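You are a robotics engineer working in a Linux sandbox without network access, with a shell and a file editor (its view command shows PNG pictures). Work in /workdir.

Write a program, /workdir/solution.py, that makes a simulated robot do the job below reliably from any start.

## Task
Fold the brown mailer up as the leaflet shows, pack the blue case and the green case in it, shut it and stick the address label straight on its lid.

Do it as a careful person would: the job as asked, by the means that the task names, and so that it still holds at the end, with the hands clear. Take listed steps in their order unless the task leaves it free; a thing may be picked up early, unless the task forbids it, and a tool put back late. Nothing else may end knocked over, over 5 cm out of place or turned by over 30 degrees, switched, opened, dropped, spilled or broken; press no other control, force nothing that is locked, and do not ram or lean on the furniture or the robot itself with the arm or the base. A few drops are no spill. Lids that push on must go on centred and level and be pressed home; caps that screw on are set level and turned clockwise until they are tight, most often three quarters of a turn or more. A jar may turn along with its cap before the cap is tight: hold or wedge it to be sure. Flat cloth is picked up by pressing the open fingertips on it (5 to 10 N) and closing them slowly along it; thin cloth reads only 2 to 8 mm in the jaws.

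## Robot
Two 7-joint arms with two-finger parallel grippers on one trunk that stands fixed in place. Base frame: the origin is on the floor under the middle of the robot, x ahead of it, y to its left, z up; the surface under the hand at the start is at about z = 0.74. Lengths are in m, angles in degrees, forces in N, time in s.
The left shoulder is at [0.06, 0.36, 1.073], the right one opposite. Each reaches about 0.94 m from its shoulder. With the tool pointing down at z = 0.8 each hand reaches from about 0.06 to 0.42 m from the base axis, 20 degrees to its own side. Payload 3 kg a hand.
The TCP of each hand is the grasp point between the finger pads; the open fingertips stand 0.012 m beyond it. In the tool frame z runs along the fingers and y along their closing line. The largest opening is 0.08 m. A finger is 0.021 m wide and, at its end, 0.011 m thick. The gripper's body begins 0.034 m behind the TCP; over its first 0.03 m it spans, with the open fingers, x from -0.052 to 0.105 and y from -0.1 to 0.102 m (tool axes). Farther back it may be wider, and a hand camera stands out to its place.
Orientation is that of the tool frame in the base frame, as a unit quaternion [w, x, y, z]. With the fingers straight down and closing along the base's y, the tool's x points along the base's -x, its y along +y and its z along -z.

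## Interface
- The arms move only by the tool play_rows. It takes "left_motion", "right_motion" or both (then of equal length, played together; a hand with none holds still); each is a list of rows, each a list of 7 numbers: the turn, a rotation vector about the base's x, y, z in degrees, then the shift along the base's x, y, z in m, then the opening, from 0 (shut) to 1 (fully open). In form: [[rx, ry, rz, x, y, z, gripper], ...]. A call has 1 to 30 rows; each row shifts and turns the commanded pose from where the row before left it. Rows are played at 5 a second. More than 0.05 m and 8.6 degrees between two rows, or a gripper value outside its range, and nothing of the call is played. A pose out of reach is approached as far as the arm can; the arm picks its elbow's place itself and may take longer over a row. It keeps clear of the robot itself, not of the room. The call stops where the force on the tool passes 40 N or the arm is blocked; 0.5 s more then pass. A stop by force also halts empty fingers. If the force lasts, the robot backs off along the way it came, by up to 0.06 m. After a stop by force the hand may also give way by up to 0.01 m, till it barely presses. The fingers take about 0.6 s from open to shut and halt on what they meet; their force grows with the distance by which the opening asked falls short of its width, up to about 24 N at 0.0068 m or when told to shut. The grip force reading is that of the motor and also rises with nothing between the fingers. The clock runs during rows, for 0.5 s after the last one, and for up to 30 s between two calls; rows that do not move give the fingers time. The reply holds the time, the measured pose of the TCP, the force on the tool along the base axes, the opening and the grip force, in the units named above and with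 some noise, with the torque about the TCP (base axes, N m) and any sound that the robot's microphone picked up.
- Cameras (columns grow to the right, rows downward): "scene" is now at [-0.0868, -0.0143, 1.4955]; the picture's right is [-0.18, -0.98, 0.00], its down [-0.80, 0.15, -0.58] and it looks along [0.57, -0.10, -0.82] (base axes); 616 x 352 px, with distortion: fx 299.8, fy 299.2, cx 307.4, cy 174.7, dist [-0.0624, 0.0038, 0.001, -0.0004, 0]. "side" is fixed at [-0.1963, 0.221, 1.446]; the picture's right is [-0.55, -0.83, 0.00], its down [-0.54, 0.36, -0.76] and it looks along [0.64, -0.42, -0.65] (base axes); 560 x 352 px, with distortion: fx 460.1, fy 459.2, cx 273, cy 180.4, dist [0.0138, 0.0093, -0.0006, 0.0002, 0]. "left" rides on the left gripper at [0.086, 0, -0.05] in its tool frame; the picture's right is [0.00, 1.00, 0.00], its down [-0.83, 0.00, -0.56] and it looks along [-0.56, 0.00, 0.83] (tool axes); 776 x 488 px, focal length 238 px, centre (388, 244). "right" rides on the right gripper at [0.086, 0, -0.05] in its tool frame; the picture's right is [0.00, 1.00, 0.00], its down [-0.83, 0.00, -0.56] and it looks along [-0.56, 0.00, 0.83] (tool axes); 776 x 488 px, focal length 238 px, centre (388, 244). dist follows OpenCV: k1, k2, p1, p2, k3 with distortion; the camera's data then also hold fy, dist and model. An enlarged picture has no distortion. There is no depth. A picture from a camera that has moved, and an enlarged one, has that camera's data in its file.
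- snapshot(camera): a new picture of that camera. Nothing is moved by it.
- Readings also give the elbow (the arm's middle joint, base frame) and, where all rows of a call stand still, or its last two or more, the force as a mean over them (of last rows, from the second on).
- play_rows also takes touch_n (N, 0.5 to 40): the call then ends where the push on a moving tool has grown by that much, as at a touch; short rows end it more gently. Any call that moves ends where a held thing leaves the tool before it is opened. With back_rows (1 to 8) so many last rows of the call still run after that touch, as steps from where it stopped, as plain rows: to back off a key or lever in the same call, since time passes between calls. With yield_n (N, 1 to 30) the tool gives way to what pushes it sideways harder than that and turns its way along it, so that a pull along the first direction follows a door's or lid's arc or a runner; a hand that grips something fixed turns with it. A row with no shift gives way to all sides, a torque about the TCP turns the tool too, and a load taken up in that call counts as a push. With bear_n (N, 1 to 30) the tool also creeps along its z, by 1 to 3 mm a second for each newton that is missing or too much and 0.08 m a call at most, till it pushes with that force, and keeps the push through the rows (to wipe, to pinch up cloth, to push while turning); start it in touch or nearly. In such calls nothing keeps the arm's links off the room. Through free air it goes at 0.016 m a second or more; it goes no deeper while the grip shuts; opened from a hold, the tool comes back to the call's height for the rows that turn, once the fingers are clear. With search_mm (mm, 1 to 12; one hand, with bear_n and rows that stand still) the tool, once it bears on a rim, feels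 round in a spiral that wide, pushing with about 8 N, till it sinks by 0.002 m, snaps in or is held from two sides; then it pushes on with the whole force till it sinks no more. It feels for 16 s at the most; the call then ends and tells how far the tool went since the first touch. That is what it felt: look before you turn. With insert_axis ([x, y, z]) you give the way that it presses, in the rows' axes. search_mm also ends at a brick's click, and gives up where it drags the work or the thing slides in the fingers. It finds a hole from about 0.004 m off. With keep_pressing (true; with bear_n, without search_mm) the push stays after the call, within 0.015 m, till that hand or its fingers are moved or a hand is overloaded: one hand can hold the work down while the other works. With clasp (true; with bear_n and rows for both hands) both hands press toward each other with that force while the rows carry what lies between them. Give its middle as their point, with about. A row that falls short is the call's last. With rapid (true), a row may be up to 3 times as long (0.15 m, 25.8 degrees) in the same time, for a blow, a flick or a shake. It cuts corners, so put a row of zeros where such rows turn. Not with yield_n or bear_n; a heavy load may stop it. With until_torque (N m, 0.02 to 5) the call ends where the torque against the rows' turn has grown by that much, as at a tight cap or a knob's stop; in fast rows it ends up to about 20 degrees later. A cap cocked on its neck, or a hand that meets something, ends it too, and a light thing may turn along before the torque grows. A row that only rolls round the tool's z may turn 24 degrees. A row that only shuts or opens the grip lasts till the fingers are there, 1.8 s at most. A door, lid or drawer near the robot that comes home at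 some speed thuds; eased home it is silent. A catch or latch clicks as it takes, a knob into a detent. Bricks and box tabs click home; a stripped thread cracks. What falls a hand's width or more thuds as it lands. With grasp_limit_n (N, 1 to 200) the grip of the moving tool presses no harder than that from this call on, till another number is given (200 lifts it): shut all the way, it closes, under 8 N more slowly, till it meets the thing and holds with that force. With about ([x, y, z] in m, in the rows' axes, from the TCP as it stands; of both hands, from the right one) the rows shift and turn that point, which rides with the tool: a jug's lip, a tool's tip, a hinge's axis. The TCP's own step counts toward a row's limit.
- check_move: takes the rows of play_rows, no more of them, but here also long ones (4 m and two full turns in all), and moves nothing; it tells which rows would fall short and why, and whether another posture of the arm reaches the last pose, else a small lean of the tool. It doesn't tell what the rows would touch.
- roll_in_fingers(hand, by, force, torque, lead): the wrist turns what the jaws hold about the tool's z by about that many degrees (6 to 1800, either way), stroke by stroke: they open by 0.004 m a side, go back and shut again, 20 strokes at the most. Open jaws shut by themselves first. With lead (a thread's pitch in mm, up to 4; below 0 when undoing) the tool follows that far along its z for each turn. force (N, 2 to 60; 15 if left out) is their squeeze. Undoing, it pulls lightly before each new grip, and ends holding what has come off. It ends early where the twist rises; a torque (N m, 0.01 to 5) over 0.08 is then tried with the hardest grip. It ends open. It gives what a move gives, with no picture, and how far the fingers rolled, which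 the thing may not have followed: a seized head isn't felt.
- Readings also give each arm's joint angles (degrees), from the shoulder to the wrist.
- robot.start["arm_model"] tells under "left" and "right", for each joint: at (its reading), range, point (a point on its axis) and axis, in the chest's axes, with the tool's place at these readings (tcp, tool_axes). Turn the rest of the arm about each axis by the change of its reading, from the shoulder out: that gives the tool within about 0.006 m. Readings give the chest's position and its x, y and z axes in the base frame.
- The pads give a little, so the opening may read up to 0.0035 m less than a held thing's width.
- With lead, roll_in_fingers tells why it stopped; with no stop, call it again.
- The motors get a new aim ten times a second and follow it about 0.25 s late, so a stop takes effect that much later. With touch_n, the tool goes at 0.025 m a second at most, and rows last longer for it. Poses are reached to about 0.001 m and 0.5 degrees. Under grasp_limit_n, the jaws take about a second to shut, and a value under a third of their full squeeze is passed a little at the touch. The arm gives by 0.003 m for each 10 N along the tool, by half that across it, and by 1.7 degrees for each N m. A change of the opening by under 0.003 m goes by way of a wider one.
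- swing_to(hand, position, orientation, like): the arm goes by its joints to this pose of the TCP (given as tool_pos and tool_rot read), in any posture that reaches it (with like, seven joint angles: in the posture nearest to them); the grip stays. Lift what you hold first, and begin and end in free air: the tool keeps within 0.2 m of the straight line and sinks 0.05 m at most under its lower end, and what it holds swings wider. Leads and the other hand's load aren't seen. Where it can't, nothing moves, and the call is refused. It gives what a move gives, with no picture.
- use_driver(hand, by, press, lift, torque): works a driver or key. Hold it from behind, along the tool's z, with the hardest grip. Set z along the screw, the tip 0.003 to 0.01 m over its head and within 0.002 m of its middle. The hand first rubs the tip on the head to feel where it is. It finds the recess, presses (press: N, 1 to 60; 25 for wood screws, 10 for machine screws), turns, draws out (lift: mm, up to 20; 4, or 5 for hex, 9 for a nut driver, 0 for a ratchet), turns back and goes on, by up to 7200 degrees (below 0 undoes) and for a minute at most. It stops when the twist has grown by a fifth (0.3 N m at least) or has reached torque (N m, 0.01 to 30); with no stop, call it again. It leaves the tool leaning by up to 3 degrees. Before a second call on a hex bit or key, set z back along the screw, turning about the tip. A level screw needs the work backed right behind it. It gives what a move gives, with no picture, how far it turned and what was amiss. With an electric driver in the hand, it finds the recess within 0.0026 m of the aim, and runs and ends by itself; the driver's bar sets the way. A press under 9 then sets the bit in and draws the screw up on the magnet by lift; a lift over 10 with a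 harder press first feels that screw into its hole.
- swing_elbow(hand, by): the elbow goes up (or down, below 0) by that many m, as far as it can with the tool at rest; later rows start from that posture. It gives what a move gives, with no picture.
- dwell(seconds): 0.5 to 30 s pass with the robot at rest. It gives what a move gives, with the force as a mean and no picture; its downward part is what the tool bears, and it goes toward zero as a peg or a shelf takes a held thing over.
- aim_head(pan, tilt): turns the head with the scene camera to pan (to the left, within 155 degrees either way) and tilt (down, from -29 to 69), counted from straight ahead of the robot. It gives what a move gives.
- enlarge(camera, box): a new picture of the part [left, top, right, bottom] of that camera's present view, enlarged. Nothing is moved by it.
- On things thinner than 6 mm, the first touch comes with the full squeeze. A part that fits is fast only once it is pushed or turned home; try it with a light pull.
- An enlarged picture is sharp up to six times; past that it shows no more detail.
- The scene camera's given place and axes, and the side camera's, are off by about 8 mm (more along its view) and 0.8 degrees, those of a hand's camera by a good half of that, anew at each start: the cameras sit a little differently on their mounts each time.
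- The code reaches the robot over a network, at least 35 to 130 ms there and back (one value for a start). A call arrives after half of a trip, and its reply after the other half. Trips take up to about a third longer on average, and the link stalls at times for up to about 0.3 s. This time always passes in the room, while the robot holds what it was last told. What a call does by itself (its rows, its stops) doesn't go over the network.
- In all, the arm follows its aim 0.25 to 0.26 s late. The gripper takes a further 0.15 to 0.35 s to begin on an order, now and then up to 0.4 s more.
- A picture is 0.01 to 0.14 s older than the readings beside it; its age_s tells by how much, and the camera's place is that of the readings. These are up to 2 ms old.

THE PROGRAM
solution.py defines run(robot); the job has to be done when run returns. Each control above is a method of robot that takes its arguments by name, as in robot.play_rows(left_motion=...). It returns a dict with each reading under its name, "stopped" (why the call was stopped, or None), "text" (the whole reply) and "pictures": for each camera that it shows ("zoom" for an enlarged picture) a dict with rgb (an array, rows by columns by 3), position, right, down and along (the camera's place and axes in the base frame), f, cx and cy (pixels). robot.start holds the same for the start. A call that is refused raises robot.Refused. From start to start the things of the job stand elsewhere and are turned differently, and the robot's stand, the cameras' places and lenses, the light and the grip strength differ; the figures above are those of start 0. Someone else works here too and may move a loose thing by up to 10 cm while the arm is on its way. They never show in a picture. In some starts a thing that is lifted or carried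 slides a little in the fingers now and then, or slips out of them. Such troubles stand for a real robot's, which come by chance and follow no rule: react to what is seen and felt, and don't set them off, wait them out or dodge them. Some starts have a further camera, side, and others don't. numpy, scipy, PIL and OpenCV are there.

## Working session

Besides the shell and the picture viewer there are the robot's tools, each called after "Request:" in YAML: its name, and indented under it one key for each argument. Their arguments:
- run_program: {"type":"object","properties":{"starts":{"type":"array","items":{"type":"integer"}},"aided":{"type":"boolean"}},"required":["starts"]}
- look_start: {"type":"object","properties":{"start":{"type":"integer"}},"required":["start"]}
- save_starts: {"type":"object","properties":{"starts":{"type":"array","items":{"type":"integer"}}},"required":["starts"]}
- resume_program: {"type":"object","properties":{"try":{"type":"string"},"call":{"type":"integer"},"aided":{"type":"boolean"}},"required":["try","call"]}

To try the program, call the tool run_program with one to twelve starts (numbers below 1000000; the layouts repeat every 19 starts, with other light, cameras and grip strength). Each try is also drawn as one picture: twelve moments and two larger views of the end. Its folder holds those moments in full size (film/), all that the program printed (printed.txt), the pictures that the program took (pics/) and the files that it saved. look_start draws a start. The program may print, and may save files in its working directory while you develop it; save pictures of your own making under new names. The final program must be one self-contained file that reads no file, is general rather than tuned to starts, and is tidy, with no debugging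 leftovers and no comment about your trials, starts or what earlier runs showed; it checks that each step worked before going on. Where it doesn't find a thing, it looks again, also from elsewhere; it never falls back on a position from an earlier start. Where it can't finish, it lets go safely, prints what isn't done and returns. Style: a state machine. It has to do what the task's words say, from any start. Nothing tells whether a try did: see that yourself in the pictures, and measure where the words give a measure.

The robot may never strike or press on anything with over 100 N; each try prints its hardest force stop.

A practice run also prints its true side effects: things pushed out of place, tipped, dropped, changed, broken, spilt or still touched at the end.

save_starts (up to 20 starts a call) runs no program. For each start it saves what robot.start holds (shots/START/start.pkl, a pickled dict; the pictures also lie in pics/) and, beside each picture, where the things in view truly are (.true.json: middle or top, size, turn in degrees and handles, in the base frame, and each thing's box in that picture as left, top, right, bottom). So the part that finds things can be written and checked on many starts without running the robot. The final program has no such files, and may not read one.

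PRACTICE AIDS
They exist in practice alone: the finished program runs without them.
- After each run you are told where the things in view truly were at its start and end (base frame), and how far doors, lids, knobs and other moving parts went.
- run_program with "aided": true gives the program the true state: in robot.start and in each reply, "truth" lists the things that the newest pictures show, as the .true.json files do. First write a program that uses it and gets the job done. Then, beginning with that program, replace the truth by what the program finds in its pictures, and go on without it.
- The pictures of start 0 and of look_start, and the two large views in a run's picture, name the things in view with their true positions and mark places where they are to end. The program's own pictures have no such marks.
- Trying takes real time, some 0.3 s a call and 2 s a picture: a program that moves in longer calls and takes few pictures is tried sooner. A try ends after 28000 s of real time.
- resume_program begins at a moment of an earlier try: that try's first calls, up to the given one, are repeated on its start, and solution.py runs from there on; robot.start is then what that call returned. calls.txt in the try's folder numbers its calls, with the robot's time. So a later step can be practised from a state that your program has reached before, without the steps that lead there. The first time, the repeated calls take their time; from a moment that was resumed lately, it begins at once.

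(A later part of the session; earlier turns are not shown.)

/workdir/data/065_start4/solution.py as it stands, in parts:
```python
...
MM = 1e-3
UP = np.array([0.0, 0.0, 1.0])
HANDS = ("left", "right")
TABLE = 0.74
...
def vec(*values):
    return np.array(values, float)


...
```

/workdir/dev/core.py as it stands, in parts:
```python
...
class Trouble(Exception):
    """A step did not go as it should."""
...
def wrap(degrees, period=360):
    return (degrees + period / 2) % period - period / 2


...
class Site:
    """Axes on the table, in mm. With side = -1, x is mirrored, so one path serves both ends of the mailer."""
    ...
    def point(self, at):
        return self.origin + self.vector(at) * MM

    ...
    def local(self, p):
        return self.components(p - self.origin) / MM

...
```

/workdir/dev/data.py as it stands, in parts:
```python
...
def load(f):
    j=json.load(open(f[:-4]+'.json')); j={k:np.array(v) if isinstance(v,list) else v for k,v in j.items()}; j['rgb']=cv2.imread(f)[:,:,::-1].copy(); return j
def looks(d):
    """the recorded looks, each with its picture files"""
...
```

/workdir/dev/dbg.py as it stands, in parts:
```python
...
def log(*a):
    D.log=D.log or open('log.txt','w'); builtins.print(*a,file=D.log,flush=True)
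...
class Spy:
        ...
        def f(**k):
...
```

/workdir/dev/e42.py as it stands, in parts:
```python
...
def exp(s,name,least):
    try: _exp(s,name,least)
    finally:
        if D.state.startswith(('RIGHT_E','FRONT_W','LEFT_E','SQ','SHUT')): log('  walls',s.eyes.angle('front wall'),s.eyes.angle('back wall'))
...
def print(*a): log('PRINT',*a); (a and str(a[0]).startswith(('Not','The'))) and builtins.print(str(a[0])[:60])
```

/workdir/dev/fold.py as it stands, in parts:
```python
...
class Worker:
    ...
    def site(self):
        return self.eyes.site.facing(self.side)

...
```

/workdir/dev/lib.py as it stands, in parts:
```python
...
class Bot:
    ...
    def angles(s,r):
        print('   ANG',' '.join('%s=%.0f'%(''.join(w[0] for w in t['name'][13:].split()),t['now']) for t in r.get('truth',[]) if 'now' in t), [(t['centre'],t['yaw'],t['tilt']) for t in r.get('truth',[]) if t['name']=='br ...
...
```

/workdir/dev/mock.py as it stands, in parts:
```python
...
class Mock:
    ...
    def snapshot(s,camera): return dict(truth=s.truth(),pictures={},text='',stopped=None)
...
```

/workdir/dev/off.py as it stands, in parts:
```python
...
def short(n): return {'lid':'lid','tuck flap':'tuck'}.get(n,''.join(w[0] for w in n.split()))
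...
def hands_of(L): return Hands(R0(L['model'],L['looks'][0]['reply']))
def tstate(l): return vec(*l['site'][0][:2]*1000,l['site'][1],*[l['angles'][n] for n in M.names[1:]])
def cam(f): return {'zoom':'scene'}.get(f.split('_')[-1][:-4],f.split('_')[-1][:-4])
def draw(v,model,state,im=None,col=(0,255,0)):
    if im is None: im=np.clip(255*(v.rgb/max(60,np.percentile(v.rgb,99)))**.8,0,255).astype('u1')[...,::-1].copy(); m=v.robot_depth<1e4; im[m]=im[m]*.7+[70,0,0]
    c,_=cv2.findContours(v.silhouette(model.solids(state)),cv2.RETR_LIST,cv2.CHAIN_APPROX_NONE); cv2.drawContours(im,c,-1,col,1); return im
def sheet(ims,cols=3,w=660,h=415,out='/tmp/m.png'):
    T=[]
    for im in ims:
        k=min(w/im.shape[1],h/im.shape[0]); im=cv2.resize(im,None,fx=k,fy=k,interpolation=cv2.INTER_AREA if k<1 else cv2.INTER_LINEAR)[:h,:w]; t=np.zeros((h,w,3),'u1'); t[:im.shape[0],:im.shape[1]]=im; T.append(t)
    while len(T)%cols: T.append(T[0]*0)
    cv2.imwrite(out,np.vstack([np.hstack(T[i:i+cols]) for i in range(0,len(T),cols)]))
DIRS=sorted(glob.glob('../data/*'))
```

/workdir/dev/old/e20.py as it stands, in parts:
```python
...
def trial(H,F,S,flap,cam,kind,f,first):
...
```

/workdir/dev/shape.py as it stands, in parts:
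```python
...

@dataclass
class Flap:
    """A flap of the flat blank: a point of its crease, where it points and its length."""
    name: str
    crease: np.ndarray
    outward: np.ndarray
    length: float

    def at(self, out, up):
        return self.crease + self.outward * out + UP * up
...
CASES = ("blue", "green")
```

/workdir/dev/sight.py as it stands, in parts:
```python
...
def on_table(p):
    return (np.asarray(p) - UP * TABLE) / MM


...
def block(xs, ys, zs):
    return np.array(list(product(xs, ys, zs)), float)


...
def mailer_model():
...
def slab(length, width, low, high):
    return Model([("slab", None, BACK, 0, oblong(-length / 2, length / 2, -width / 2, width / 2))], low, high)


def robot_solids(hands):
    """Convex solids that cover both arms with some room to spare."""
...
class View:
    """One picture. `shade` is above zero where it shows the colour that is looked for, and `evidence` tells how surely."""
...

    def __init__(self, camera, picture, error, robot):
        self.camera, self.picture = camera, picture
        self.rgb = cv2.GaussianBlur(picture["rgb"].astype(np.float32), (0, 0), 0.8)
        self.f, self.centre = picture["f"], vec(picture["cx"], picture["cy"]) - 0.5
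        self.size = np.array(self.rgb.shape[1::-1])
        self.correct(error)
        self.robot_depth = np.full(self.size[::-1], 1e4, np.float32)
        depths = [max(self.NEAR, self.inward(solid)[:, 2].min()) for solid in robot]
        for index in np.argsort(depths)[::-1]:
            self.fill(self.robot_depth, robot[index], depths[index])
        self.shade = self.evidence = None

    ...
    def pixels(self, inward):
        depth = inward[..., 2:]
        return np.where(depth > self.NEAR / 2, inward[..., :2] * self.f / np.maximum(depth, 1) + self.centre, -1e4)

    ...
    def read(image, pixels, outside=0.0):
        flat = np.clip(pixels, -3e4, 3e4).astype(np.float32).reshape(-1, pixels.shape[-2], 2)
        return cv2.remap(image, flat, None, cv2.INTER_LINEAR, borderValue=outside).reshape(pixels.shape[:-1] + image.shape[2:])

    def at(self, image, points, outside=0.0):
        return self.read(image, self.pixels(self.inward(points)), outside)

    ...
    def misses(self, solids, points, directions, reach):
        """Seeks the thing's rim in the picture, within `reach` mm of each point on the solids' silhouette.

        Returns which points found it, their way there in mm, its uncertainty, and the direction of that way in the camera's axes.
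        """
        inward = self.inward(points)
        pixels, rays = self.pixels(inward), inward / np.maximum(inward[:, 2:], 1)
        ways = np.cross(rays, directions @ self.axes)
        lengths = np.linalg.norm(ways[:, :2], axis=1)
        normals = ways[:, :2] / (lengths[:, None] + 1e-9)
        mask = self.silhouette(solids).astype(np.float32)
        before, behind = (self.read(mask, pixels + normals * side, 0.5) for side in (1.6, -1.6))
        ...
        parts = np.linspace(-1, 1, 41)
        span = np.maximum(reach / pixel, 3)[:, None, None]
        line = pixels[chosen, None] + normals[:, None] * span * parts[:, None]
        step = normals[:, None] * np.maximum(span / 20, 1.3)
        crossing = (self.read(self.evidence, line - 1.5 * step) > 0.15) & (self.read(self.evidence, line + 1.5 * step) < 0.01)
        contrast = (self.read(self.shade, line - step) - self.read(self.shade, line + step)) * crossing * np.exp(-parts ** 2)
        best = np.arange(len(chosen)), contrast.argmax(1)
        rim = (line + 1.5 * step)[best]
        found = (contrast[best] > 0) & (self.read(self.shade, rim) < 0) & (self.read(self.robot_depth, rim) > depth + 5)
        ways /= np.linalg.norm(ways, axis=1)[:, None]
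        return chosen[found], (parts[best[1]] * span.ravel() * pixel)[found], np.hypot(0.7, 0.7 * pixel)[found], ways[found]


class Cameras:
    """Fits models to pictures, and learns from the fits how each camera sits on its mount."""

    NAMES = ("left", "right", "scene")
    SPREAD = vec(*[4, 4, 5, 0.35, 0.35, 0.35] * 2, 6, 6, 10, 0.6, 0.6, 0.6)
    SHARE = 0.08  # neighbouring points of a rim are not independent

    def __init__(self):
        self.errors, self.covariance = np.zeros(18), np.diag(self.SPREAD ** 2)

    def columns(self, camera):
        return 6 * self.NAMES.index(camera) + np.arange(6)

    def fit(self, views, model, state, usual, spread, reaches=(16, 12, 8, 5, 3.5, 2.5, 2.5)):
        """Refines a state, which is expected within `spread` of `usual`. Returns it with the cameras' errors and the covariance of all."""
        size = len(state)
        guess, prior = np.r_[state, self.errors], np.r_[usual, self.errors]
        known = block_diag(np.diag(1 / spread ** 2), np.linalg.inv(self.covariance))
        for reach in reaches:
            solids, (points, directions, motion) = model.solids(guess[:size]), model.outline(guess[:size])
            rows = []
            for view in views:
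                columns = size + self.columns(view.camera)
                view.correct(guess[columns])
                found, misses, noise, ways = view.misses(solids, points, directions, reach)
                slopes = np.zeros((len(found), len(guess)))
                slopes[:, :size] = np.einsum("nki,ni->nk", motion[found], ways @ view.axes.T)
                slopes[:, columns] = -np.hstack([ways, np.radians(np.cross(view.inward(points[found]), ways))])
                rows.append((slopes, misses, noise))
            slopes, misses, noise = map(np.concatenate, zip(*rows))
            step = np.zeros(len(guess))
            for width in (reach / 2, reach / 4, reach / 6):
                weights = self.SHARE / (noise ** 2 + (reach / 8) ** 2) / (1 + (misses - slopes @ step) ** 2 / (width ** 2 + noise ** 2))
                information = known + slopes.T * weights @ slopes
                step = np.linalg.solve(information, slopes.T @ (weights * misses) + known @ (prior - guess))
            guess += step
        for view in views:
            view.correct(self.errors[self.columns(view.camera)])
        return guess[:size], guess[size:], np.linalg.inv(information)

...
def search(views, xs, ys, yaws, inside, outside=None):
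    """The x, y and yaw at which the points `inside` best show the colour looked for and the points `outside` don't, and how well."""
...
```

```bash
cd /workdir/dev; python - <<'E'
s=open('sight.py').read()
s=s.replace('''    def __init__(self, camera, picture, error, robot):
        self.camera, self.picture = camera, picture
        self.rgb = cv2.GaussianBlur(picture["rgb"].astype(np.float32), (0, 0), 0.8)
        self.f, self.centre = picture["f"], vec(picture["cx"], picture["cy"]) - 0.5
''','''    def __init__(self, camera, picture, error, robot):
        self.camera, self.picture = camera, picture
        self.rgb = cv2.GaussianBlur(picture["rgb"].astype(np.float32), (0, 0), 0.8)
        self.f, self.centre = picture["f"], vec(picture["cx"], picture["cy"]) - 0.5
        if "dist" in picture:
            self.rgb = cv2.undistort(self.rgb, np.array([[self.f, 0, self.centre[0]], [0, self.f, self.centre[1]], UP]), vec(*picture["dist"]))
''')
s=s.replace('''        Returns which points found it, their way there in mm, its uncertainty, and the direction of that way in the camera's axes.''','''        Returns the points in sight, their way to the rim in mm (NaN without one), its uncertainty, and its direction in the camera's axes.''')
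s=s.replace('''        found = (contrast[best] > 0) & (self.read(self.shade, rim) < 0) & (self.read(self.robot_depth, rim) > depth + 5)
        ways /= np.linalg.norm(ways, axis=1)[:, None]
        return chosen[found], (parts[best[1]] * span.ravel() * pixel)[found], np.hypot(0.7, 0.7 * pixel)[found], ways[found]''','''        found = (contrast[best] > 0) & (self.read(self.shade, rim) < 0)
        free = self.read(self.robot_depth, np.where(found[:, None], rim, pixels[chosen])) > depth + 5
        misses = np.where(found, parts[best[1]] * span.ravel() * pixel, np.nan)
        return chosen[free], misses[free], np.hypot(0.7, 0.7 * pixel[free]), (ways / np.linalg.norm(ways, axis=1)[:, None])[free]''')
s=s.replace('''class Cameras:''','''@dataclass
class Fit:
    state: np.ndarray
    errors: np.ndarray      # of the cameras
    covariance: np.ndarray  # of the state and the errors
    matched: float          # the share of the rim in sight that is where the state puts it


class Cameras:''')
s=s.replace('''Refines a state, which is expected within `spread` of `usual`. Returns it with the cameras' errors and the covariance of all.''','''Refines a state, which is expected within `spread` of `usual`.''')
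s=s.replace('''            step = np.zeros(len(guess))
''','''            matched = np.sum(abs(misses) < 1 + 1.5 * noise) / (len(misses) + 10)
            slopes, misses, noise = (values[np.isfinite(misses)] for values in (slopes, misses, noise))
            step = np.zeros(len(guess))
''')
s=s.replace('''        for view in views:
            view.correct(self.errors[self.columns(view.camera)])
        return guess[:size], guess[size:], np.linalg.inv(information)

    def learn(self, errors, covariance):
        self.errors, self.covariance = errors, covariance[-18:, -18:] + np.diag((self.SPREAD / 60) ** 2)
''','''        self.correct(views)
        return Fit(guess[:size], guess[size:], np.linalg.inv(information), matched)

    def correct(self, views):
        for view in views:
            view.correct(self.errors[self.columns(view.camera)])

    def learn(self, fit):
        self.errors, self.covariance = fit.errors, fit.covariance[-18:, -18:] + np.diag((self.SPREAD / 60) ** 2)
''')
s=s.replace("reaches=(16, 12, 8, 5, 3.5, 2.5, 2.5)","reaches=(24, 16, 12, 8, 5, 3.5, 3)")
open('sight.py','w').write(s)
E
cat > eyes.py <<'E'


def around(value, reach, step):
    return value + np.arange(-reach, reach + step / 2, step)


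def ring(length, width, z):
    return np.array([(x * length / 2, y * width / 2, z) for x in np.linspace(-1, 1, 5) for y in np.linspace(-1, 1, 5) if max(abs(x), abs(y)) == 1])


def site_of(state):
    return Site(vec(*state[:2] * MM, TABLE), wrap(state[2]))


class Eyes:
    """Finds the things in the pictures and keeps track of the mailer's place and folds."""

    MAT = vec(408, 800)
    MAILER = mailer_model()
    CASE = slab(*CASE_SIZE[:2], 0, CASE_SIZE[2])

    def __init__(self, robot, hands):
        self.robot, self.hands = robot, hands
        self.cameras = Cameras()
        self.scene = None
        self.balance = {camera: np.ones(3, np.float32) for camera in Cameras.NAMES}
        self.mat = self.site = self.label = None
        self.cases = {}
        self.angles = dict.fromkeys(self.MAILER.names[1:], 0.0)
        self.bent = set()
        self.foreseen = {}

    # ---- pictures

    def picture(self, camera, about, radius):
        """A hand camera's picture, or the scene camera's enlarged about a point."""
        if camera != "scene" or about is None:
            return self.robot.snapshot(camera=camera)["pictures"][camera]
        inward = self.scene.inward(about)
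        half = self.scene.size / self.scene.size[0] * self.scene.f * radius / inward[2]
        middle = np.clip(self.scene.pixels(inward), 20, self.scene.size - 20)
        box = np.r_[np.maximum(middle - half, 0), np.minimum(middle + half, self.scene.size)]
        return self.robot.enlarge(camera="scene", box=box.astype(int).tolist())["pictures"]["zoom"]

    def views(self, cameras, about=None, radius=320):
        robot = robot_solids(self.hands)
        views = [View(camera, self.picture(camera, about, radius), self.cameras.errors[self.cameras.columns(camera)], robot) for camera in cameras]
        for view in views:
            view.rgb *= self.balance[view.camera]
        return views

    @staticmethod
    def look_for(views, colour):
        for view in views:
            red, green, blue = cv2.split(view.rgb + 4)
            if colour == "brown":
                view.look_for(red - 1.43 * blue, 0.09 * blue + 2)
                continue
            shade = np.minimum(blue - 1.5 * red, 3 * (blue - green)) if colour == "blue" else np.minimum(green - 1.57 * red, 3 * (green - blue))
            outlines, _ = cv2.findContours((shade > 0).astype(np.uint8), cv2.RETR_EXTERNAL, cv2.CHAIN_APPROX_SIMPLE)
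            printed = cv2.erode(cv2.drawContours(np.zeros(shade.shape, np.uint8), outlines, -1, 1, cv2.FILLED), None) > 0
            view.look_for(np.where(printed, np.maximum(shade, 8), shade), 0.09 * red + 2)

    # ---- the work place

    def find_mat(self, view):
        """The grey mat's front right corner, by the step to the bench's warmer colour."""
        xs, ys = np.arange(80, 1100, 4.0), np.arange(-750, 520, 4.0)
        table = block(xs, ys, [0]).reshape(len(xs), len(ys), 3)
        rgb = cv2.GaussianBlur(view.at(view.rgb, table), (0, 0), 0.6) + 4
        warmth = np.log(rgb[..., 0] / rgb[..., 2])
        deep, long = (self.MAT / 4).astype(int)
        rows, columns, step = len(xs) - deep, len(ys) - long, np.float32([[1, 0, 0, 0, -1]])
        front, back, right, left = (cv2.boxFilter(np.exp(-((cv2.filter2D(warmth, -1, kernel) - 0.17) / 0.1) ** 2), -1, size, anchor=(0, 0))
                                    for kernel, size in ((step.T, (long, 1)), (-step.T, (long, 1)), (step, (1, deep)), (-step, (1, deep))))
        score = front[:rows, :columns] + back[deep:, :columns] + right[:rows, :columns] + left[:rows, long:]
        if score.max() < 1:
            raise Trouble("the mat is not in sight")
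        row, column = np.unravel_index(score.argmax(), score.shape)
        self.mat = vec(xs[row], ys[column])

    def over_mat(self, step, margin):
        return [np.arange(start + margin, start + size - margin, step) for start, size in zip(self.mat, self.MAT)]

    def take_balance(self, views):
        """Scales each camera's colours so that the mat is grey."""
        mat = block(*self.over_mat(10, 20), [0])
        for view in views:
            rgb = view.at(view.rgb, mat)[view.at(view.robot_depth, mat) > 9e3] + 1
            if len(rgb) < 100:
                raise Trouble(f"the {view.camera} camera does not see the mat")
            ratios = rgb[:, 1:2] / rgb
            warmth = np.log(ratios[:, 2] / ratios[:, 0])
            gains = np.median(ratios[warmth < np.percentile(warmth, 25) + 0.1], axis=0)
            view.rgb *= gains
            self.balance[view.camera] *= gains

    def survey(self):
        """Finds the mat, the flat blank, the cases and the label."""
        views = self.views(Cameras.NAMES)
        self.scene = views[-1]
        self.find_mat(self.scene)
        self.take_balance(views)
        self.look_for(views, "brown")
        flat = np.zeros(len(self.MAILER.names) + 2)
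        self.site = site_of(search(views, *self.over_mat(14, 30), np.arange(0, 360, 6), self.MAILER.surface(flat)[::2])[0])
        self.fit_mailer(views)
        self.find_mat(self.scene)
        for colour in CASES:
            self.fit_case(views, colour)
        self.fit_label(views)

    # ---- the mailer

    def state(self, site, angles):
        return vec(*site.origin[:2] / MM, site.yaw, *angles.values())

    def foresee(self, angles):
        """Tells that these creases are being bent toward these angles, so that the next look weighs how far they went."""
        self.foreseen.update(angles)
        self.bent.update(angles)

    def likeliest_folds(self, views, site):
        def candidates(name, goal):
            low, high = sorted((self.angles[name], goal))
            return np.linspace(low, high, 1 + int(np.ceil((high - low) / 14)))

        def support(angles):
            solids = self.MAILER.solids(self.state(site, {**self.angles, **angles}))
            return sum(view.support(solids) for view in views) - 3 * sum(abs(angles[name] - goal) for name, goal in self.foreseen.items())

        choices = product(*[candidates(name, goal) for name, goal in self.foreseen.items()])
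        return {**self.angles, **max((dict(zip(self.foreseen, choice)) for choice in choices), key=support)}

    def fit_from(self, views, site):
        state = self.state(site, self.likeliest_folds(views, site) if self.foreseen else self.angles)
        spread = [8 if name in self.foreseen else 3 if name in self.bent else 0.4 for name in self.angles]
        return self.cameras.fit(views, self.MAILER, state, state, vec(20, 20, 8, *spread))

    def fit_mailer(self, views):
        """Follows the mailer from where it was last; if that doesn't fit the pictures, seeks it farther off."""
        fit = self.fit_from(views, self.site)
        if fit.matched < 0.6:
            x, y, yaw = self.state(self.site, {})
            surface = self.MAILER.surface(np.r_[0, 0, 0, fit.state[3:]])[::2]
            place, _ = search(views, around(x, 130, 10), around(y, 130, 10), around(yaw, 48, 6), surface)
            fit = max(fit, self.fit_from(views, site_of(place)), key=lambda fit: fit.matched)
        self.fit = fit
        if fit.matched < 0.35:
            raise Trouble("the mailer is not seen as it should be")
        if fit.matched > 0.6:
            self.cameras.learn(fit)
            self.cameras.correct(views)
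        self.site, self.foreseen = site_of(fit.state), {}
        self.angles = {name: angle if name in self.bent else 0.0 for name, angle in zip(self.angles, fit.state[3:])}

    def check_mailer(self):
        views = self.views(Cameras.NAMES, on_table(self.site.point((0, 30, 50))))
        self.look_for(views, "brown")
        self.fit_mailer(views)
        return views

    def slopes(self):
        return self.angles["back wall"], self.angles["back wall"] + self.angles["lid"]

    # ---- cases and label

    def fit_case(self, views, colour):
        self.look_for(views, colour)
        length, width, height = CASE_SIZE
        place, score = search(views, *self.over_mat(10, -100), np.arange(0, 180, 15), ring(length - 14, width - 14, height), ring(length + 30, width + 30, height / 2))
        self.fit = fit = self.cameras.fit(views, self.CASE, place, place, vec(20, 20, 15), (16, 10, 6, 4, 3))
        self.score = score
        if fit.matched < 0.35:
            raise Trouble(f"the {colour} case is not in sight")
        self.cases[colour] = site_of(fit.state)

    def find_case(self, colour):
        self.fit_case(self.views(("left", "scene"), on_table(self.cases[colour].origin)), colour)
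        return self.cases[colour]

    def fit_label(self, views):
        pass
E
grep -q CASE_SIZE shape.py || echo 'CASE_SIZE = (98.0, 52.0, 16.0)' >> shape.py
cat > rp.py <<'E'
"""rp.py dirs [first last] : replays the recorded looks through the eyes"""
from off import *
import pickle
def foreseen(l,prev,E):
    st,by=l['state'],l['by']; h='left' if st.startswith('LEFT') else 'right'; pb=prev['by'] if prev else ''; ps=prev['state'] if prev else ''; ph='left' if ps.startswith('LEFT') else 'right'
    if pb=='raise_flap':
        return {'FRONT_FLAP':{'front wall':35},'TUCK_FLAP':{'tuck flap':38,'lid':0,'back wall':0}}.get(ps) or {ph+' wall top':15,ph+' inner wall':20,ph+' outer wall':0}
    if pb=='pinch_tuck': return {'back wall':68,'lid':8,'tuck flap':0}
    if pb=='crease_wall':
        w='back' if ps=='BACK_WALL' else 'front'; return {w+' wall':82,'left %s ear'%w:-14,'right %s ear'%w:-14,**({'lid':5,'left lid wing':0,'right lid wing':0} if w=='back' else {})}
    if pb=='nudge_back_wall': return {'back wall':85}
    if pb=='fold_ear': return {ph+(' front ear' if E.angles[ph+' front ear']<65 else ' back ear'):92}
    if pb=='roll_side': return {ph+' outer wall':90,ph+' wall top':95,ph+' inner wall':85}
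    if pb=='pack_case': return {'lid':-14}
    if pb=='fold_wing': return {ph+' lid wing':98,'lid':0}
    if pb=='crease_tuck': return {'tuck flap':52,'lid':5}
    if pb=='tip_lid': return {'lid':93,'tuck flap':92}
    return {}
class Rep(Eyes):
    def picture(s,camera,about,radius): return load(next(f for f in s.l['files'] if cam(f)==camera))
    def views(s,*a,**k): s.V=Eyes.views(s,*a,**k); return s.V
def one(d,first=0,last=999,show=()):
    L=looks(d); H=hands_of(L); E=Rep(None,H); prev=None; out=[]; ims=[]; t0=time.time(); rows=[]
    for i,l in enumerate(L['looks'][:last+1]):
        E.l=l; H.reply=l['reply']
        if l['kind']!='mailer' : continue
        T=tstate(l); err=''
        try:
            if i==0: E.survey()
            else:
                E.foresee(foreseen(l,prev,E))
                if prev['state']=='ARRANGE' or prev['by']=='draw':
                    P=tstate(prev); E.site=site_of(E.state(E.site,{})+(T-P)[:3]*[.8,.8,0]+[0,0,.85*wrap(T[2]-P[2])])
                E.check_mailer()
        except Trouble as t: err=str(t)
        prev=l; S=E.site; e=np.r_[site_of(T).local(S.origin)[:2],wrap(S.yaw-T[2])]
        A={n:(E.angles[n],l['angles'][n]) for n in l['fresh']}
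        rows.append(dict(i=i,state=l['state'],by=l['by'],e=e,A=A,m=E.fit.matched,err=err))
        if i>=first: out.append('%3d %-10s %-12s m%.2f e%s %s %s'%(i,l['state'],l['by'][:12],E.fit.matched,e,' '.join('%s=%.0f(%.0f)'%(short(n),*a) for n,a in A.items() if abs(a[0]-a[1])>4),err))
        if i in show:
            E.cameras.correct(E.V); ims+=[draw(v,M,E.fit.state,draw(v,M,T,col=(0,0,255))) for v in E.V]
    out.append('%s cams %s  %.1fs/look'%(d,E.cameras.errors,(time.time()-t0)/len(rows)))
    if ims: sheet(ims)
    return out,rows
if __name__=='__main__':
    if sys.argv[1]=='all':
        from multiprocessing import Pool
        R=Pool(2).map(one,DIRS,1); pickle.dump(dict(zip(DIRS,R)),open('/tmp/rp.pkl','wb'))
    else: print('\n'.join(one('../data/'+sys.argv[1],*map(eval,sys.argv[2:]))[0]))
E
time python rp.py 065_start9
```

```text
  0 SURVEY     survey       m0.53 e[-2.9  1.7 -0.1]  
 13 ARRANGE    g            m0.96 e[-2.7  1.1 -0. ]  
 14 ARRANGE    arrange      m0.92 e[-0.3 -1.1 -0. ]  
 15 ARRANGE    arrange      m0.93 e[-0.9 -0.8  0.3]  
 16 ARRANGE    g            m0.97 e[-0.6 -0.4  0.2]  
 17 ARRANGE    arrange      m0.96 e[-0.9  0.2  0.1]  
 18 ARRANGE    arrange      m0.89 e[-0.7 -0.4  0.2]  
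 19 ARRANGE    arrange      m0.88 e[-2.   0.2  0.2]  
 20 ARRANGE    arrange      m0.95 e[-0.4 -0.2  0.4]  
 21 ARRANGE    arrange      m0.93 e[ 0.  -1.   0.2]  
 22 ARRANGE    arrange      m0.94 e[ 0.4 -0.5  0.1]  
 23 FRONT_FLAP hold         m0.97 e[ 0.6 -0.3  0. ]  
 24 FRONT_FLAP hold         m0.98 e[ 0.2 -0.4  0.1]  
 25 FRONT_FLAP raise_flap   m0.95 e[ 0.4 -0.2  0.1]  
 26 FRONT_FLAP exp          m0.95 e[-0.2 -0.6  0.3]  
 27 TUCK_FLAP  raise_flap   m0.96 e[-0.3 -0.5 -0.3]  
 28 TUCK_FLAP  exp          m0.97 e[-0.3 -1.   0. ]  
 29 TUCK_FLAP  raise_flap   m0.97 e[-0.8 -0.6  0.1]  
 30 TUCK_FLAP  exp          m0.97 e[-0.6 -0.9 -0.2]  
 31 BACK_WALL  hold         m0.97 e[-0.  -0.5  0. ]  
 32 BACK_WALL  hold         m0.96 e[-0.1 -0.7  0. ]  
 33 BACK_WALL  pinch_tuck   m0.97 e[ 0.4 -0.1  0.2]  
 34 BACK_WALL  exp          m0.95 e[-0.8 -0.5 -0. ]  
 35 BACK_WALL  crease_wall  m0.97 e[-0.6 -0.1  0.1]  
 36 BACK_WALL  exp          m0.97 e[-0.9 -0.6 -0. ]  
 37 FRONT_WALL draw         m0.96 e[-0.3 -0.8 -0.1]  
 38 FRONT_WALL draw         m0.97 e[-0.1 -0.4  0.3]  
 39 FRONT_WALL draw         m0.97 e[-0.2 -0.5  0.3]  
 40 FRONT_WALL draw         m0.97 e[-0.7 -0.9 -0.1]  
 41 FRONT_WALL hold         m0.97 e[-0.6 -1.  -0.1]  
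 42 FRONT_WALL hold         m0.97 e[-0.7 -1.  -0.1]  
 43 FRONT_WALL crease_wall  m0.96 e[-0.   2.1  0.6]  
 44 FRONT_WALL exp          m0.96 e[-0.   1.5  0.3]  
 45 RIGHT_EARS fold_ear     m0.97 e[-0.4  0.1 -0.1]  
 46 RIGHT_EARS exp          m0.96 e[-0.1  0.4  0.2]  
 47 RIGHT_EARS fold_ear     m0.97 e[-0.1  0.2  0.2]  
 48 RIGHT_EARS exp          m0.95 e[0.7 0.8 0.1] lbe=-14(-10) rlw=3(8) 
 49 RIGHT_FLAP raise_flap   m0.97 e[-0.7  0.1 -0. ]  
 50 RIGHT_FLAP g            m0.96 e[-0.4  0.2  0.1] riw=20(6) rlw=3(8) rwt=16(27) 
 51 RIGHT_WALL nudge_back_w m0.98 e[-0.4 -0.   0.1] rlw=3(8) 
 52 RIGHT_WALL roll_side    m0.97 e[ 0.2  0.7 -0.1] riw=19(6) rwt=15(27) 
 53 LEFT_EARS  draw         m0.96 e[-0.3  0.5  0.3]  
 54 LEFT_EARS  draw         m0.96 e[0.3 0.2 0.2]  
 55 LEFT_EARS  draw         m0.97 e[0.3 0.3 0.2]  
 56 LEFT_EARS  draw         m0.96 e[0.6 0.8 0.2]  
 57 LEFT_EARS  hold         m0.93 e[0.4 0.7 0.1] rwt=95(91) 
 58 LEFT_EARS  hold         m0.97 e[0.3 0.2 0.3] rwt=95(91) rbe=95(89) 
 59 LEFT_EARS  fold_ear     m0.97 e[0.2 0.6 0.4] rbe=95(89) 
 60 LEFT_EARS  exp          m0.97 e[-0.2  0.8 -0. ] rbe=95(89) 
 61 LEFT_EARS  fold_ear     m0.97 e[-0.2  0.7 -0.3] rbe=95(89) 
 62 LEFT_EARS  exp          m0.96 e[0.1 0.2 0.1] rbe=95(89) 
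 63 LEFT_FLAP  raise_flap   m0.96 e[ 0.2 -0.1 -0. ] rbe=95(89) 
 64 LEFT_FLAP  g            m0.95 e[0.9 1.1 0.2] liw=20(25) lwt=15(9) rbe=95(89) 
 65 LEFT_WALL  roll_side    m0.96 e[1.  1.  0.1] liw=20(25) lwt=15(9) rbe=95(89) 
 71 PACK       pack_case    m0.92 e[ 0.5  0.8 -0.3] lwt=95(83) rbe=95(89) 
 72 PACK       pack         m0.96 e[ 0.6  0.9 -0.3] lwt=95(83) rbe=95(89) 
 78 PACK       pack_case    m0.95 e[-0.4  0.5 -0.2] lwt=95(82) rbe=95(89) 
 79 PACK       pack         m0.95 e[-0.2  0.7 -0.2] lwt=95(82) rbe=95(89) 
 80 LEFT_WING  fold_wing    m0.97 e[ 0.1  0.6 -0.2] lbe=94(89) rbe=95(89) 
 81 LEFT_WING  exp          m0.96 e[ 0.1  0.5 -0.2] llw=92(102) lwt=95(82) rbe=95(89) 
 82 RIGHT_WING hold         m0.96 e[-0.3 -0.  -0.2] llw=93(102) rbe=95(89) 
 83 RIGHT_WING hold         m0.97 e[-0.2 -0.1 -0.2] liw=85(98) lbe=94(89) llw=94(102) lwt=95(82) 
 84 RIGHT_WING fold_wing    m0.97 e[ 0.6  0.3 -0.1] lbe=94(90) llw=94(102) rbe=95(89) 
 85 RIGHT_WING exp          m0.96 e[-0.3  0.3 -0.5] lbe=94(89) llw=95(101) 
 86 TUCK       hold         m0.97 e[ 0.1  0.2 -0.6] llw=96(101) rbe=95(89) 
 87 TUCK       hold         m0.97 e[ 0.1  0.1 -0.6] lbe=94(89) llw=97(101) rbe=95(89) 
 88 TUCK       crease_tuck  m0.96 e[ 0.5 -0.  -0.5]  
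 89 TUCK       exp          m0.94 e[-0.6 -0.4 -0.1] lid=-7(-12) lbe=94(89) tuck=46(52) 
 90 SHUT       tip_lid      m0.97 e[0.3 0.6 0.6] lbe=94(89) 
 91 SHUT       exp          m0.94 e[-0.4 -0.1  0. ] lid=81(92) lbe=94(89) 
 95 LABEL      lay_label    m0.93 e[-0.6  2.2 -0.1] lid=85(92) tuck=78(88) 
 96 LABEL      lay_label    m0.91 e[-0.8 -0.2  0. ] lid=85(92) tuck=78(88) rbe=95(89) 
 97 PRESS      press_label  m0.82 e[1.3 2.4 0.1] lid=85(95) tuck=78(84) rbe=95(89) 
../data/065_start9 cams [ 3.8  5.1 -5.7  0.1  0.1 -0.1 -1.   1.3 -0.8 -0.2  0.2 -0.1 -1.8  5.7 27.   0.7 -0.  -0.4]  0.4s/look
real	0m28.881s
user	0m26.244s
sys	0m2.191s
```

```bash
cd /workdir/dev; sed -i 's/6, 6, 10, 0.6, 0.6, 0.6)/7, 7, 20, 0.7, 0.7, 0.7)/' sight.py; cat > rs.py <<'E'
import pickle,numpy as np
np.set_printoptions(precision=1,suppress=True,linewidth=220)
R=pickle.load(open('/tmp/rp.pkl','rb'))
for d,(out,rows) in R.items():
    e=np.array([r['e'] for r in rows if r['state'] not in('SURVEY','ARRANGE')]); print(out[-1][8:],'mean',e.mean(0),'p95',np.percentile(abs(e),95,axis=0))
    for r,o in zip(rows,out):
        big={k:v for k,v in r['A'].items() if abs(v[0]-v[1])>(5 if k in('front wall','back wall','lid') else 9 if k=='tuck flap' else 20)}
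        if r['err'] or r['m']<.7 or abs(r['e'][:2]).max()>(6 if r['state'] in('SURVEY','ARRANGE') else 3) or abs(r['e'][2])>1.5 or big: print('   ',o[:150])
E
time python rp.py all; python rs.py
```

```text
Still running in the background as job /tmp/bash_jobs.1000/695f7e4b3bcc (pid 3319).
```

```bash
ps aux --sort=-%cpu | head -5 | cut -c1-200; free -m; cat /tmp/bash_jobs.1000/695f7e4b3bcc/stderr | tail
```

```text
USER       PID %CPU %MEM    VSZ   RSS TTY      STAT START   TIME COMMAND
agent     3344 25.0  0.1   7112  4208 ?        R    18:03   0:00 ps aux --sort=-%cpu
               total        used        free      shared  buff/cache   available
Mem:            3987         589        3226          13         414        3397
Swap:              0           0           0
```

```bash
kill -- -$(cat /tmp/bash_jobs.1000/695f7e4b3bcc/pid); cd /workdir/dev; python - <<'E'
s=open('eyes.py').read()
a=s.index('    def likeliest_folds'); b=s.index('    def fit_from')
s=s[:a]+'''    def likeliest_folds(self, views, site):
        """Tries the foreseen creases at all angles on their way, those of the same flap together."""
        def candidates(name):
            low, high = sorted((self.angles[name], self.foreseen[name]))
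            return np.linspace(low, high, 1 + int(np.ceil((high - low) / 14)))

        def support(trial):
            solids = self.MAILER.solids(self.state(site, {**angles, **trial}))
            return sum(view.support(solids) for view in views) - 3 * sum(abs(angle - self.foreseen[name]) for name, angle in trial.items())

        angles = {**self.angles, **self.foreseen}
        for chain in CHAINS:
            names = [name for name in chain if name in self.foreseen]
            if names:
                angles.update(max((dict(zip(names, choice)) for choice in product(*map(candidates, names))), key=support))
        return angles

'''+s[b:]
s=s.replace('''

def around(''','''
CHAINS = [("front wall",), ("back wall", "lid", "tuck flap")] + [
    tuple(f"{hand} {part}" for part in parts) for hand in HANDS
    for parts in (("front ear",), ("back ear",), ("outer wall", "wall top", "inner wall"), ("lid wing",))]


def around(''',1)
open('eyes.py','w').write(s)
s=open('rp.py').read()
s=s.replace("""        R=Pool(2).map(one,DIRS,1); pickle.dump(dict(zip(DIRS,R)),open('/tmp/rp.pkl','wb'))""","""        R={}; DIRS=[d for d in DIRS if len(sys.argv)<3 or d[8:] in sys.argv[2].split(',')]
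        for d,r in zip(DIRS,Pool(2).imap(one,DIRS)): R[d]=r; pickle.dump(R,open('/tmp/rp.pkl','wb'))""")
s=s.replace("        prev=l; S=E.site;","        if err and (i==0 or all(r['err'] for r in rows[-3:])): out.append('%s LOST %d %s'%(d,i,err)); return out,rows\n        prev=l; S=E.site;")
open('rp.py','w').write(s)
s=open('rs.py').read()
s=s.replace("    e=np.array(","    if 'LOST' in out[-1]: print(*out[-5:],sep='\\n'); continue\n    e=np.array(")
open('rs.py','w').write(s)
E
time timeout 500 python rp.py all; python rs.py
```

```text
064_start11 cams [ -1.1   0.1 -10.   -0.    0.3   0.2  -4.2  -4.   19.3   0.5   0.6  -0.3  -5.4   8.9   8.   -0.8   0.2  -0.4]  0.7s/look mean [-0.2  0.3  0. ] p95 [1.3 1.2 0.3]
      0 SURVEY     survey       m0.50 e[ 2.9 -1.2  0.3]  
     43 RIGHT_EARS exp          m0.94 e[ 0.6 -0.6  0.4] rbe=77(56) 
     44 RIGHT_EARS fold_ear     m0.96 e[0.3 0.6 0.2] rbe=76(56) 
     50 RIGHT_WALL roll_side    m0.81 e[-1.3  0.7  0.2] riw=59(96) lbe=-11(-18) rwt=14(20) rlw=3(35) 
     51 RIGHT_WALL g            m0.77 e[-0.1  1.3 -0.2] riw=72(95) lbe=-11(-27) rwt=14(22) rlw=3(72) rbe=94(88) fw=84(78) 
     52 RIGHT_WALL roll_side    m0.84 e[-1.4  1.8  0.7] riw=72(96) lbe=-11(-23) rwt=14(22) rlw=3(70) rbe=94(88) 
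     53 RIGHT_WALL roll_side    m0.87 e[-0.7  1.2  0.1] riw=71(97) lbe=-11(-20) rwt=44(21) rlw=3(69) bw=91(87) rbe=94(88) 
064_start13 cams [ 1.4  4.3  0.5  0.1 -0.7  0.3  0.6 -0.3  0.7  0.   0.2 -0.1 -8.   5.7  9.4  0.   0.1 -0.4]  0.5s/look mean [-0.1  0.4  0.1] p95 [0.9 1.3 0.6]
      0 SURVEY     survey       m0.56 e[ 0.4 -2.2  0.1]  
     54 SQUARE     exp          m0.64 e[ 0.6 -0.3  0.7] rwt=95(90) rbe=96(90) fw=86(91) 
     96 SHUT       exp          m0.95 e[ 0.  -0.4 -0.2] llw=88(101) lbe=94(89) lid=84(92) 
    101 LABEL      lay_label    m0.94 e[-0.1 -0.1 -0.1] lid=87(92) tuck=79(88) rbe=96(89) 
    102 PRESS      press_label  m0.95 e[-0.1 -0.2 -0.4] lid=87(95) tuck=78(84) rbe=96(89) 
../data/064_start16 LOST 0 the green case is not in sight
064_start2 cams [-2.2 -1.4 -1.7  0.4  0.   0.2  1.6  2.3 -0.6 -0.5 -0.   0.1  4.  -9.8 22.3  0.1 -0.2  0.3]  0.7s/look mean [ 0.2  1.  -0.1] p95 [1.4 1.9 0.3]
      0 SURVEY     survey       m0.63 e[ 1.5  2.3 -0.1]  
     51 RIGHT_WALL roll_side    m0.64 e[-0.   1.8  0.2] riw=20(26) rwt=14(8) bw=71(88) 
     53 RIGHT_WALL roll_side    m0.96 e[ 0.  -0.2 -0.4] riw=28(46) rwt=29(9) rlw=4(10) 
     54 RIGHT_WALL g            m0.96 e[-0.  -0.2  0.1] riw=55(80) rwt=29(4) rlw=4(14) 
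     55 RIGHT_WALL roll_side    m0.96 e[1.2 0.5 0. ] riw=56(80) rwt=29(3) rlw=5(13) 
     56 RIGHT_WALL g            m0.96 e[ 0.3 -0.5  0.1] riw=51(82) rwt=36(3) rlw=5(14) 
064_start4 cams [ 2.4  1.2  5.7  0.2  0.   0.1 -2.2 -5.4 -1.2  0.3 -0.6 -0.5 -0.5 -3.6  3.7 -0.1 -0.2 -0.1]  0.9s/look mean [0.3 0.1 0.2] p95 [0.8 0.9 0.3]
      0 SURVEY     survey       m0.66 e[-2.  -2.3  0.3]  
064_start6 cams [ 2.4  1.6 -0.7  0.2 -0.7  0.6  2.  -3.2  0.8  0.4 -0.   0.1 -2.6  6.4 -0.2  0.6  0.1 -0.2]  0.7s/look mean [-0.2  0.2  0. ] p95 [0.9 1.3 0.4]
      0 SURVEY     survey       m0.48 e[-2.4  3.4  0.1]  
     29 BACK_WALL  exp          m0.59 e[-0.9 -0.2 -0.2] bw=90(123) rbe=4(-12) 
../data/064_start8 LOST 0 the mailer is not seen as it should be
064_start9 cams [ 3.9  6.2 -4.8  0.1 -0.1 -0.   1.3  0.9 -1.2 -0.2  0.1 -0.  -1.8  6.1 26.9  0.7  0.  -0.4]  0.7s/look mean [ 0.4 -1.4 -0.1] p95 [1.4 2.4 0.2]
      0 SURVEY     survey       m0.52 e[-2.3  0.9 -0.1]  
065_start0 cams [-2.9  0.5  3.4 -0.1 -0.2  0.1  1.6  2.4  1.4  0.1 -0.   0.2 -1.7 -4.3 10.9 -0.1  0.3 -0.4]  0.7s/look mean [ 0.1  0.8 -0. ] p95 [1.  1.5 0.4]
      0 SURVEY     survey       m0.54 e[0.7 0.7 0.6]  
065_start11 cams [-0.5 -1.1 -9.3 -0.1  0.1  0.2 -4.1 -3.7 19.3  0.7  0.6 -0.3 -5.2 10.2  7.4 -0.8  0.2 -0.5]  0.5s/look mean [ 0.1 -0.1 -0. ] p95 [1.1 0.9 0.2]
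      0 SURVEY     survey       m0.50 e[ 2.9 -1.3  0.3]  
     39 FRONT_WALL exp          m0.94 e[ 0.2 -1.  -0.1] fw=78(85) rfe=-4(-15) 
     43 RIGHT_EARS exp          m0.94 e[ 0.1 -0.5 -0.1] rbe=79(17) 
     48 RIGHT_EARS fold_ear     m0.95 e[0.3 0.4 0.2] rbe=78(17) 
../data/065_start14 LOST 0 the mailer is not seen as it should be
../data/065_start16 LOST 0 the green case is not in sight
065_start2 cams [-2.8 -1.9 -1.7  0.4  0.   0.2  2.   2.1 -0.9 -0.4  0.   0.   3.4 -9.8 22.1  0.2 -0.1  0.2]  0.6s/look mean [ 1.2  0.5 -0.1] p95 [2.4 1.6 1.1]
      0 SURVEY     survey       m0.66 e[ 1.   3.4 -0.1]  
     66 LEFT_WALL  g            m0.94 e[ 1.2  1.4 -0.7] lfe=93(88) liw=73(83) lwt=34(4) 
     67 LEFT_WALL  roll_side    m0.90 e[ 0.5  1.4 -0.3] lfe=93(88) liw=73(83) lwt=32(4) 
     68 LEFT_WALL  g            m0.63 e[ 4.   3.4 -2.9] lfe=93(88) liw=73(90) lwt=32(-14) 
     69 LEFT_WALL  roll_side    m0.60 e[ 7.1  3.4 -1. ] lfe=93(88) liw=73(89) lwt=33(-15) low=83(52) 
     70 LEFT_WALL  g            m0.86 e[ 2.5  1.8 -1.6] liw=88(98) lwt=97(-29) 
     71 LEFT_WALL  roll_side    m0.73 e[ 1.7  1.1 -1.1] liw=88(98) lwt=98(-31) low=59(51) 
     72 LEFT_WALL  g            m0.90 e[ 1.5  1.4 -0.8] lfe=93(88) liw=86(101) lwt=96(-34) low=61(66) 
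     73 LEFT_WALL  roll_side    m0.77 e[ 0.7  0.7 -0.1] lfe=93(88) liw=87(100) lwt=97(-37) low=56(51) 
     74 LEFT_WALL  g            m0.90 e[ 1.5  1.1 -0.7] liw=86(102) lwt=96(-34) low=60(66) 
065_start4 cams [ 2.9  0.9  5.9  0.2 -0.1  0.1 -1.7 -5.8 -1.4  0.3 -0.6 -0.4 -1.1 -3.5  3.5 -0.1 -0.2 -0. ]  0.7s/look mean [ 0.1 -0.7  0.1] p95 [0.9 1.2 0.4]
      0 SURVEY     survey       m0.66 e[-1.9 -2.4  0.3]  
../data/065_start5 LOST 0 the mailer is not seen as it should be
065_start6 cams [ 3.3  1.6 -0.3  0.3 -0.7  0.7  2.8 -3.4  0.2  0.4 -0.1  0.2 -2.4  6.9 -1.4  0.6  0.1 -0.1]  0.5s/look mean [ 0.4  0.2 -0.1] p95 [1.3 1.3 0.4]
      0 SURVEY     survey       m0.50 e[-2.3  2.8  0.2]  
     83 SHUT       exp          m0.96 e[-0.2  0.3 -0.3] lbe=94(89) tuck=83(98) 
     84 SHUT       hold         m0.96 e[ 0.4  0.4 -0.3] tuck=84(98) rbe=94(89) 
     85 SHUT       hold         m0.98 e[ 0.5  0.5 -0.4] lbe=94(89) tuck=88(98) 
     86 SHUT       tip_lid      m0.92 e[-0.2 -2.4 -0.1] llw=92(96) lbe=94(89) lid=74(79) tuck=87(97) 
../data/065_start8 LOST 0 the mailer is not seen as it should be
065_start9 cams [ 3.8  5.1 -5.7  0.1  0.1 -0.1 -1.   1.3 -0.8 -0.3  0.2 -0.1 -1.6  6.1 26.4  0.7 -0.  -0.4]  0.5s/look mean [-0.1  0.2  0. ] p95 [0.9 1.5 0.5]
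      0 SURVEY     survey       m0.54 e[-1.9  0.9 -0.1]  
     91 SHUT       exp          m0.94 e[-0.5 -0.2  0.1] lbe=94(89) lid=81(92) 
     95 LABEL      lay_label    m0.93 e[-0.6  2.2 -0.1] lid=86(92) tuck=78(88) 
     96 LABEL      lay_label    m0.91 e[-0.8 -0.2  0. ] lid=85(92) tuck=78(88) rbe=95(89) 
     97 PRESS      press_label  m0.84 e[0.9 2.3 0.1] lid=85(95) tuck=78(84) rbe=95(89) 
real	3m4.332s
user	5m19.766s
sys	0m7.687s
```

```bash
cd /workdir/dev; sed -i 's/SPREAD = vec(\*\[4, 4, 5, /SPREAD = vec(*[4, 4, 9, /' sight.py; cat > v3.py <<'E'
from rp import *
ims=[]
for d in ('065_start14','065_start5','065_start8','065_start16'):
    L=looks('../data/'+d); H=hands_of(L); E=Rep(None,H); E.l=l=L['looks'][0]
    try: E.survey()
    except Trouble as t: print(d,t,E.mat,E.fit.state[:3],tstate(l)[:3],E.fit.matched,getattr(E,'score',0),E.balance)
    for v in E.V:
        im=draw(v,M,tstate(l),col=(0,0,255)); im[v.evidence>0.1]=im[v.evidence>0.1]*.6+[0,100,100]; ims.append(draw(v,M if len(E.fit.state)>3 else E.CASE,E.fit.state,im))
sheet(ims)
E
python v3.py; cp /tmp/m.png /tmp/m1.png; python rp.py 065_start11 43 43 "[43]"; cp /tmp/m.png /tmp/a.png; python rp.py 065_start9 91 91 "[91]"; python -c "
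import cv2,numpy as np; cv2.imwrite('/tmp/m.png',np.vstack([cv2.imread('/tmp/a.png'),cv2.imread('/tmp/m.png')]))"
```

```text
065_start14 the mailer is not seen as it should be [ 264. -578.] [ 543.7 -224.1   53.4] [ 484. -229.  -41.] 0.2732871439568899 0 {'left': array([1., 1., 1.], dtype=float32), 'right': array([1.1, 1. , 1. ], dtype=float32), 'scene': array([1., 1., 1.], dtype=float32)}
065_start5 the mailer is not seen as it should be [ 308. -570.] [ 438.8 -215.9    3.1] [ 398. -176.  -92.] 0.25862068965517243 0 {'left': array([1., 1., 1.], dtype=float32), 'right': array([1.1, 1. , 1. ], dtype=float32), 'scene': array([1.1, 1. , 1. ], dtype=float32)}
065_start8 the mailer is not seen as it should be [ 408. -586.] [ 575.4 -173.2   -4.3] [ 528.  -121.  -103.8] 0.2393493415956623 0 {'left': array([1., 1., 1.], dtype=float32), 'right': array([1.1, 1. , 1. ], dtype=float32), 'scene': array([1.1, 1. , 1.1], dtype=float32)}
065_start16 the green case is not in sight [ 420. -514.] [512.9 276.2  19.1] [ 612. -153.  -59.] 0.32142857142857145 0.6369491 {'left': array([1., 1., 1.], dtype=float32), 'right': array([1., 1., 1.], dtype=float32), 'scene': array([1.1, 1. , 1. ], dtype=float32)}
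 43 RIGHT_EARS exp          m0.94 e[ 0.1 -0.5 -0.1] rbe=79(17) 
../data/065_start11 cams [-0.2 -1.2 -9.  -0.1  0.2  0.2 -3.9 -3.8 19.   0.7  0.6 -0.3 -5.3 10.3  7.5 -0.8  0.2 -0.4]  0.6s/look
 91 SHUT       exp          m0.94 e[-0.5 -0.2  0. ] lbe=94(89) lid=81(92) 
../data/065_start9 cams [ 3.9  5.  -6.   0.1  0.1 -0.1 -1.   1.3 -0.8 -0.3  0.2 -0.1 -1.7  6.  26.4  0.7 -0.  -0.4]  0.5s/look
```

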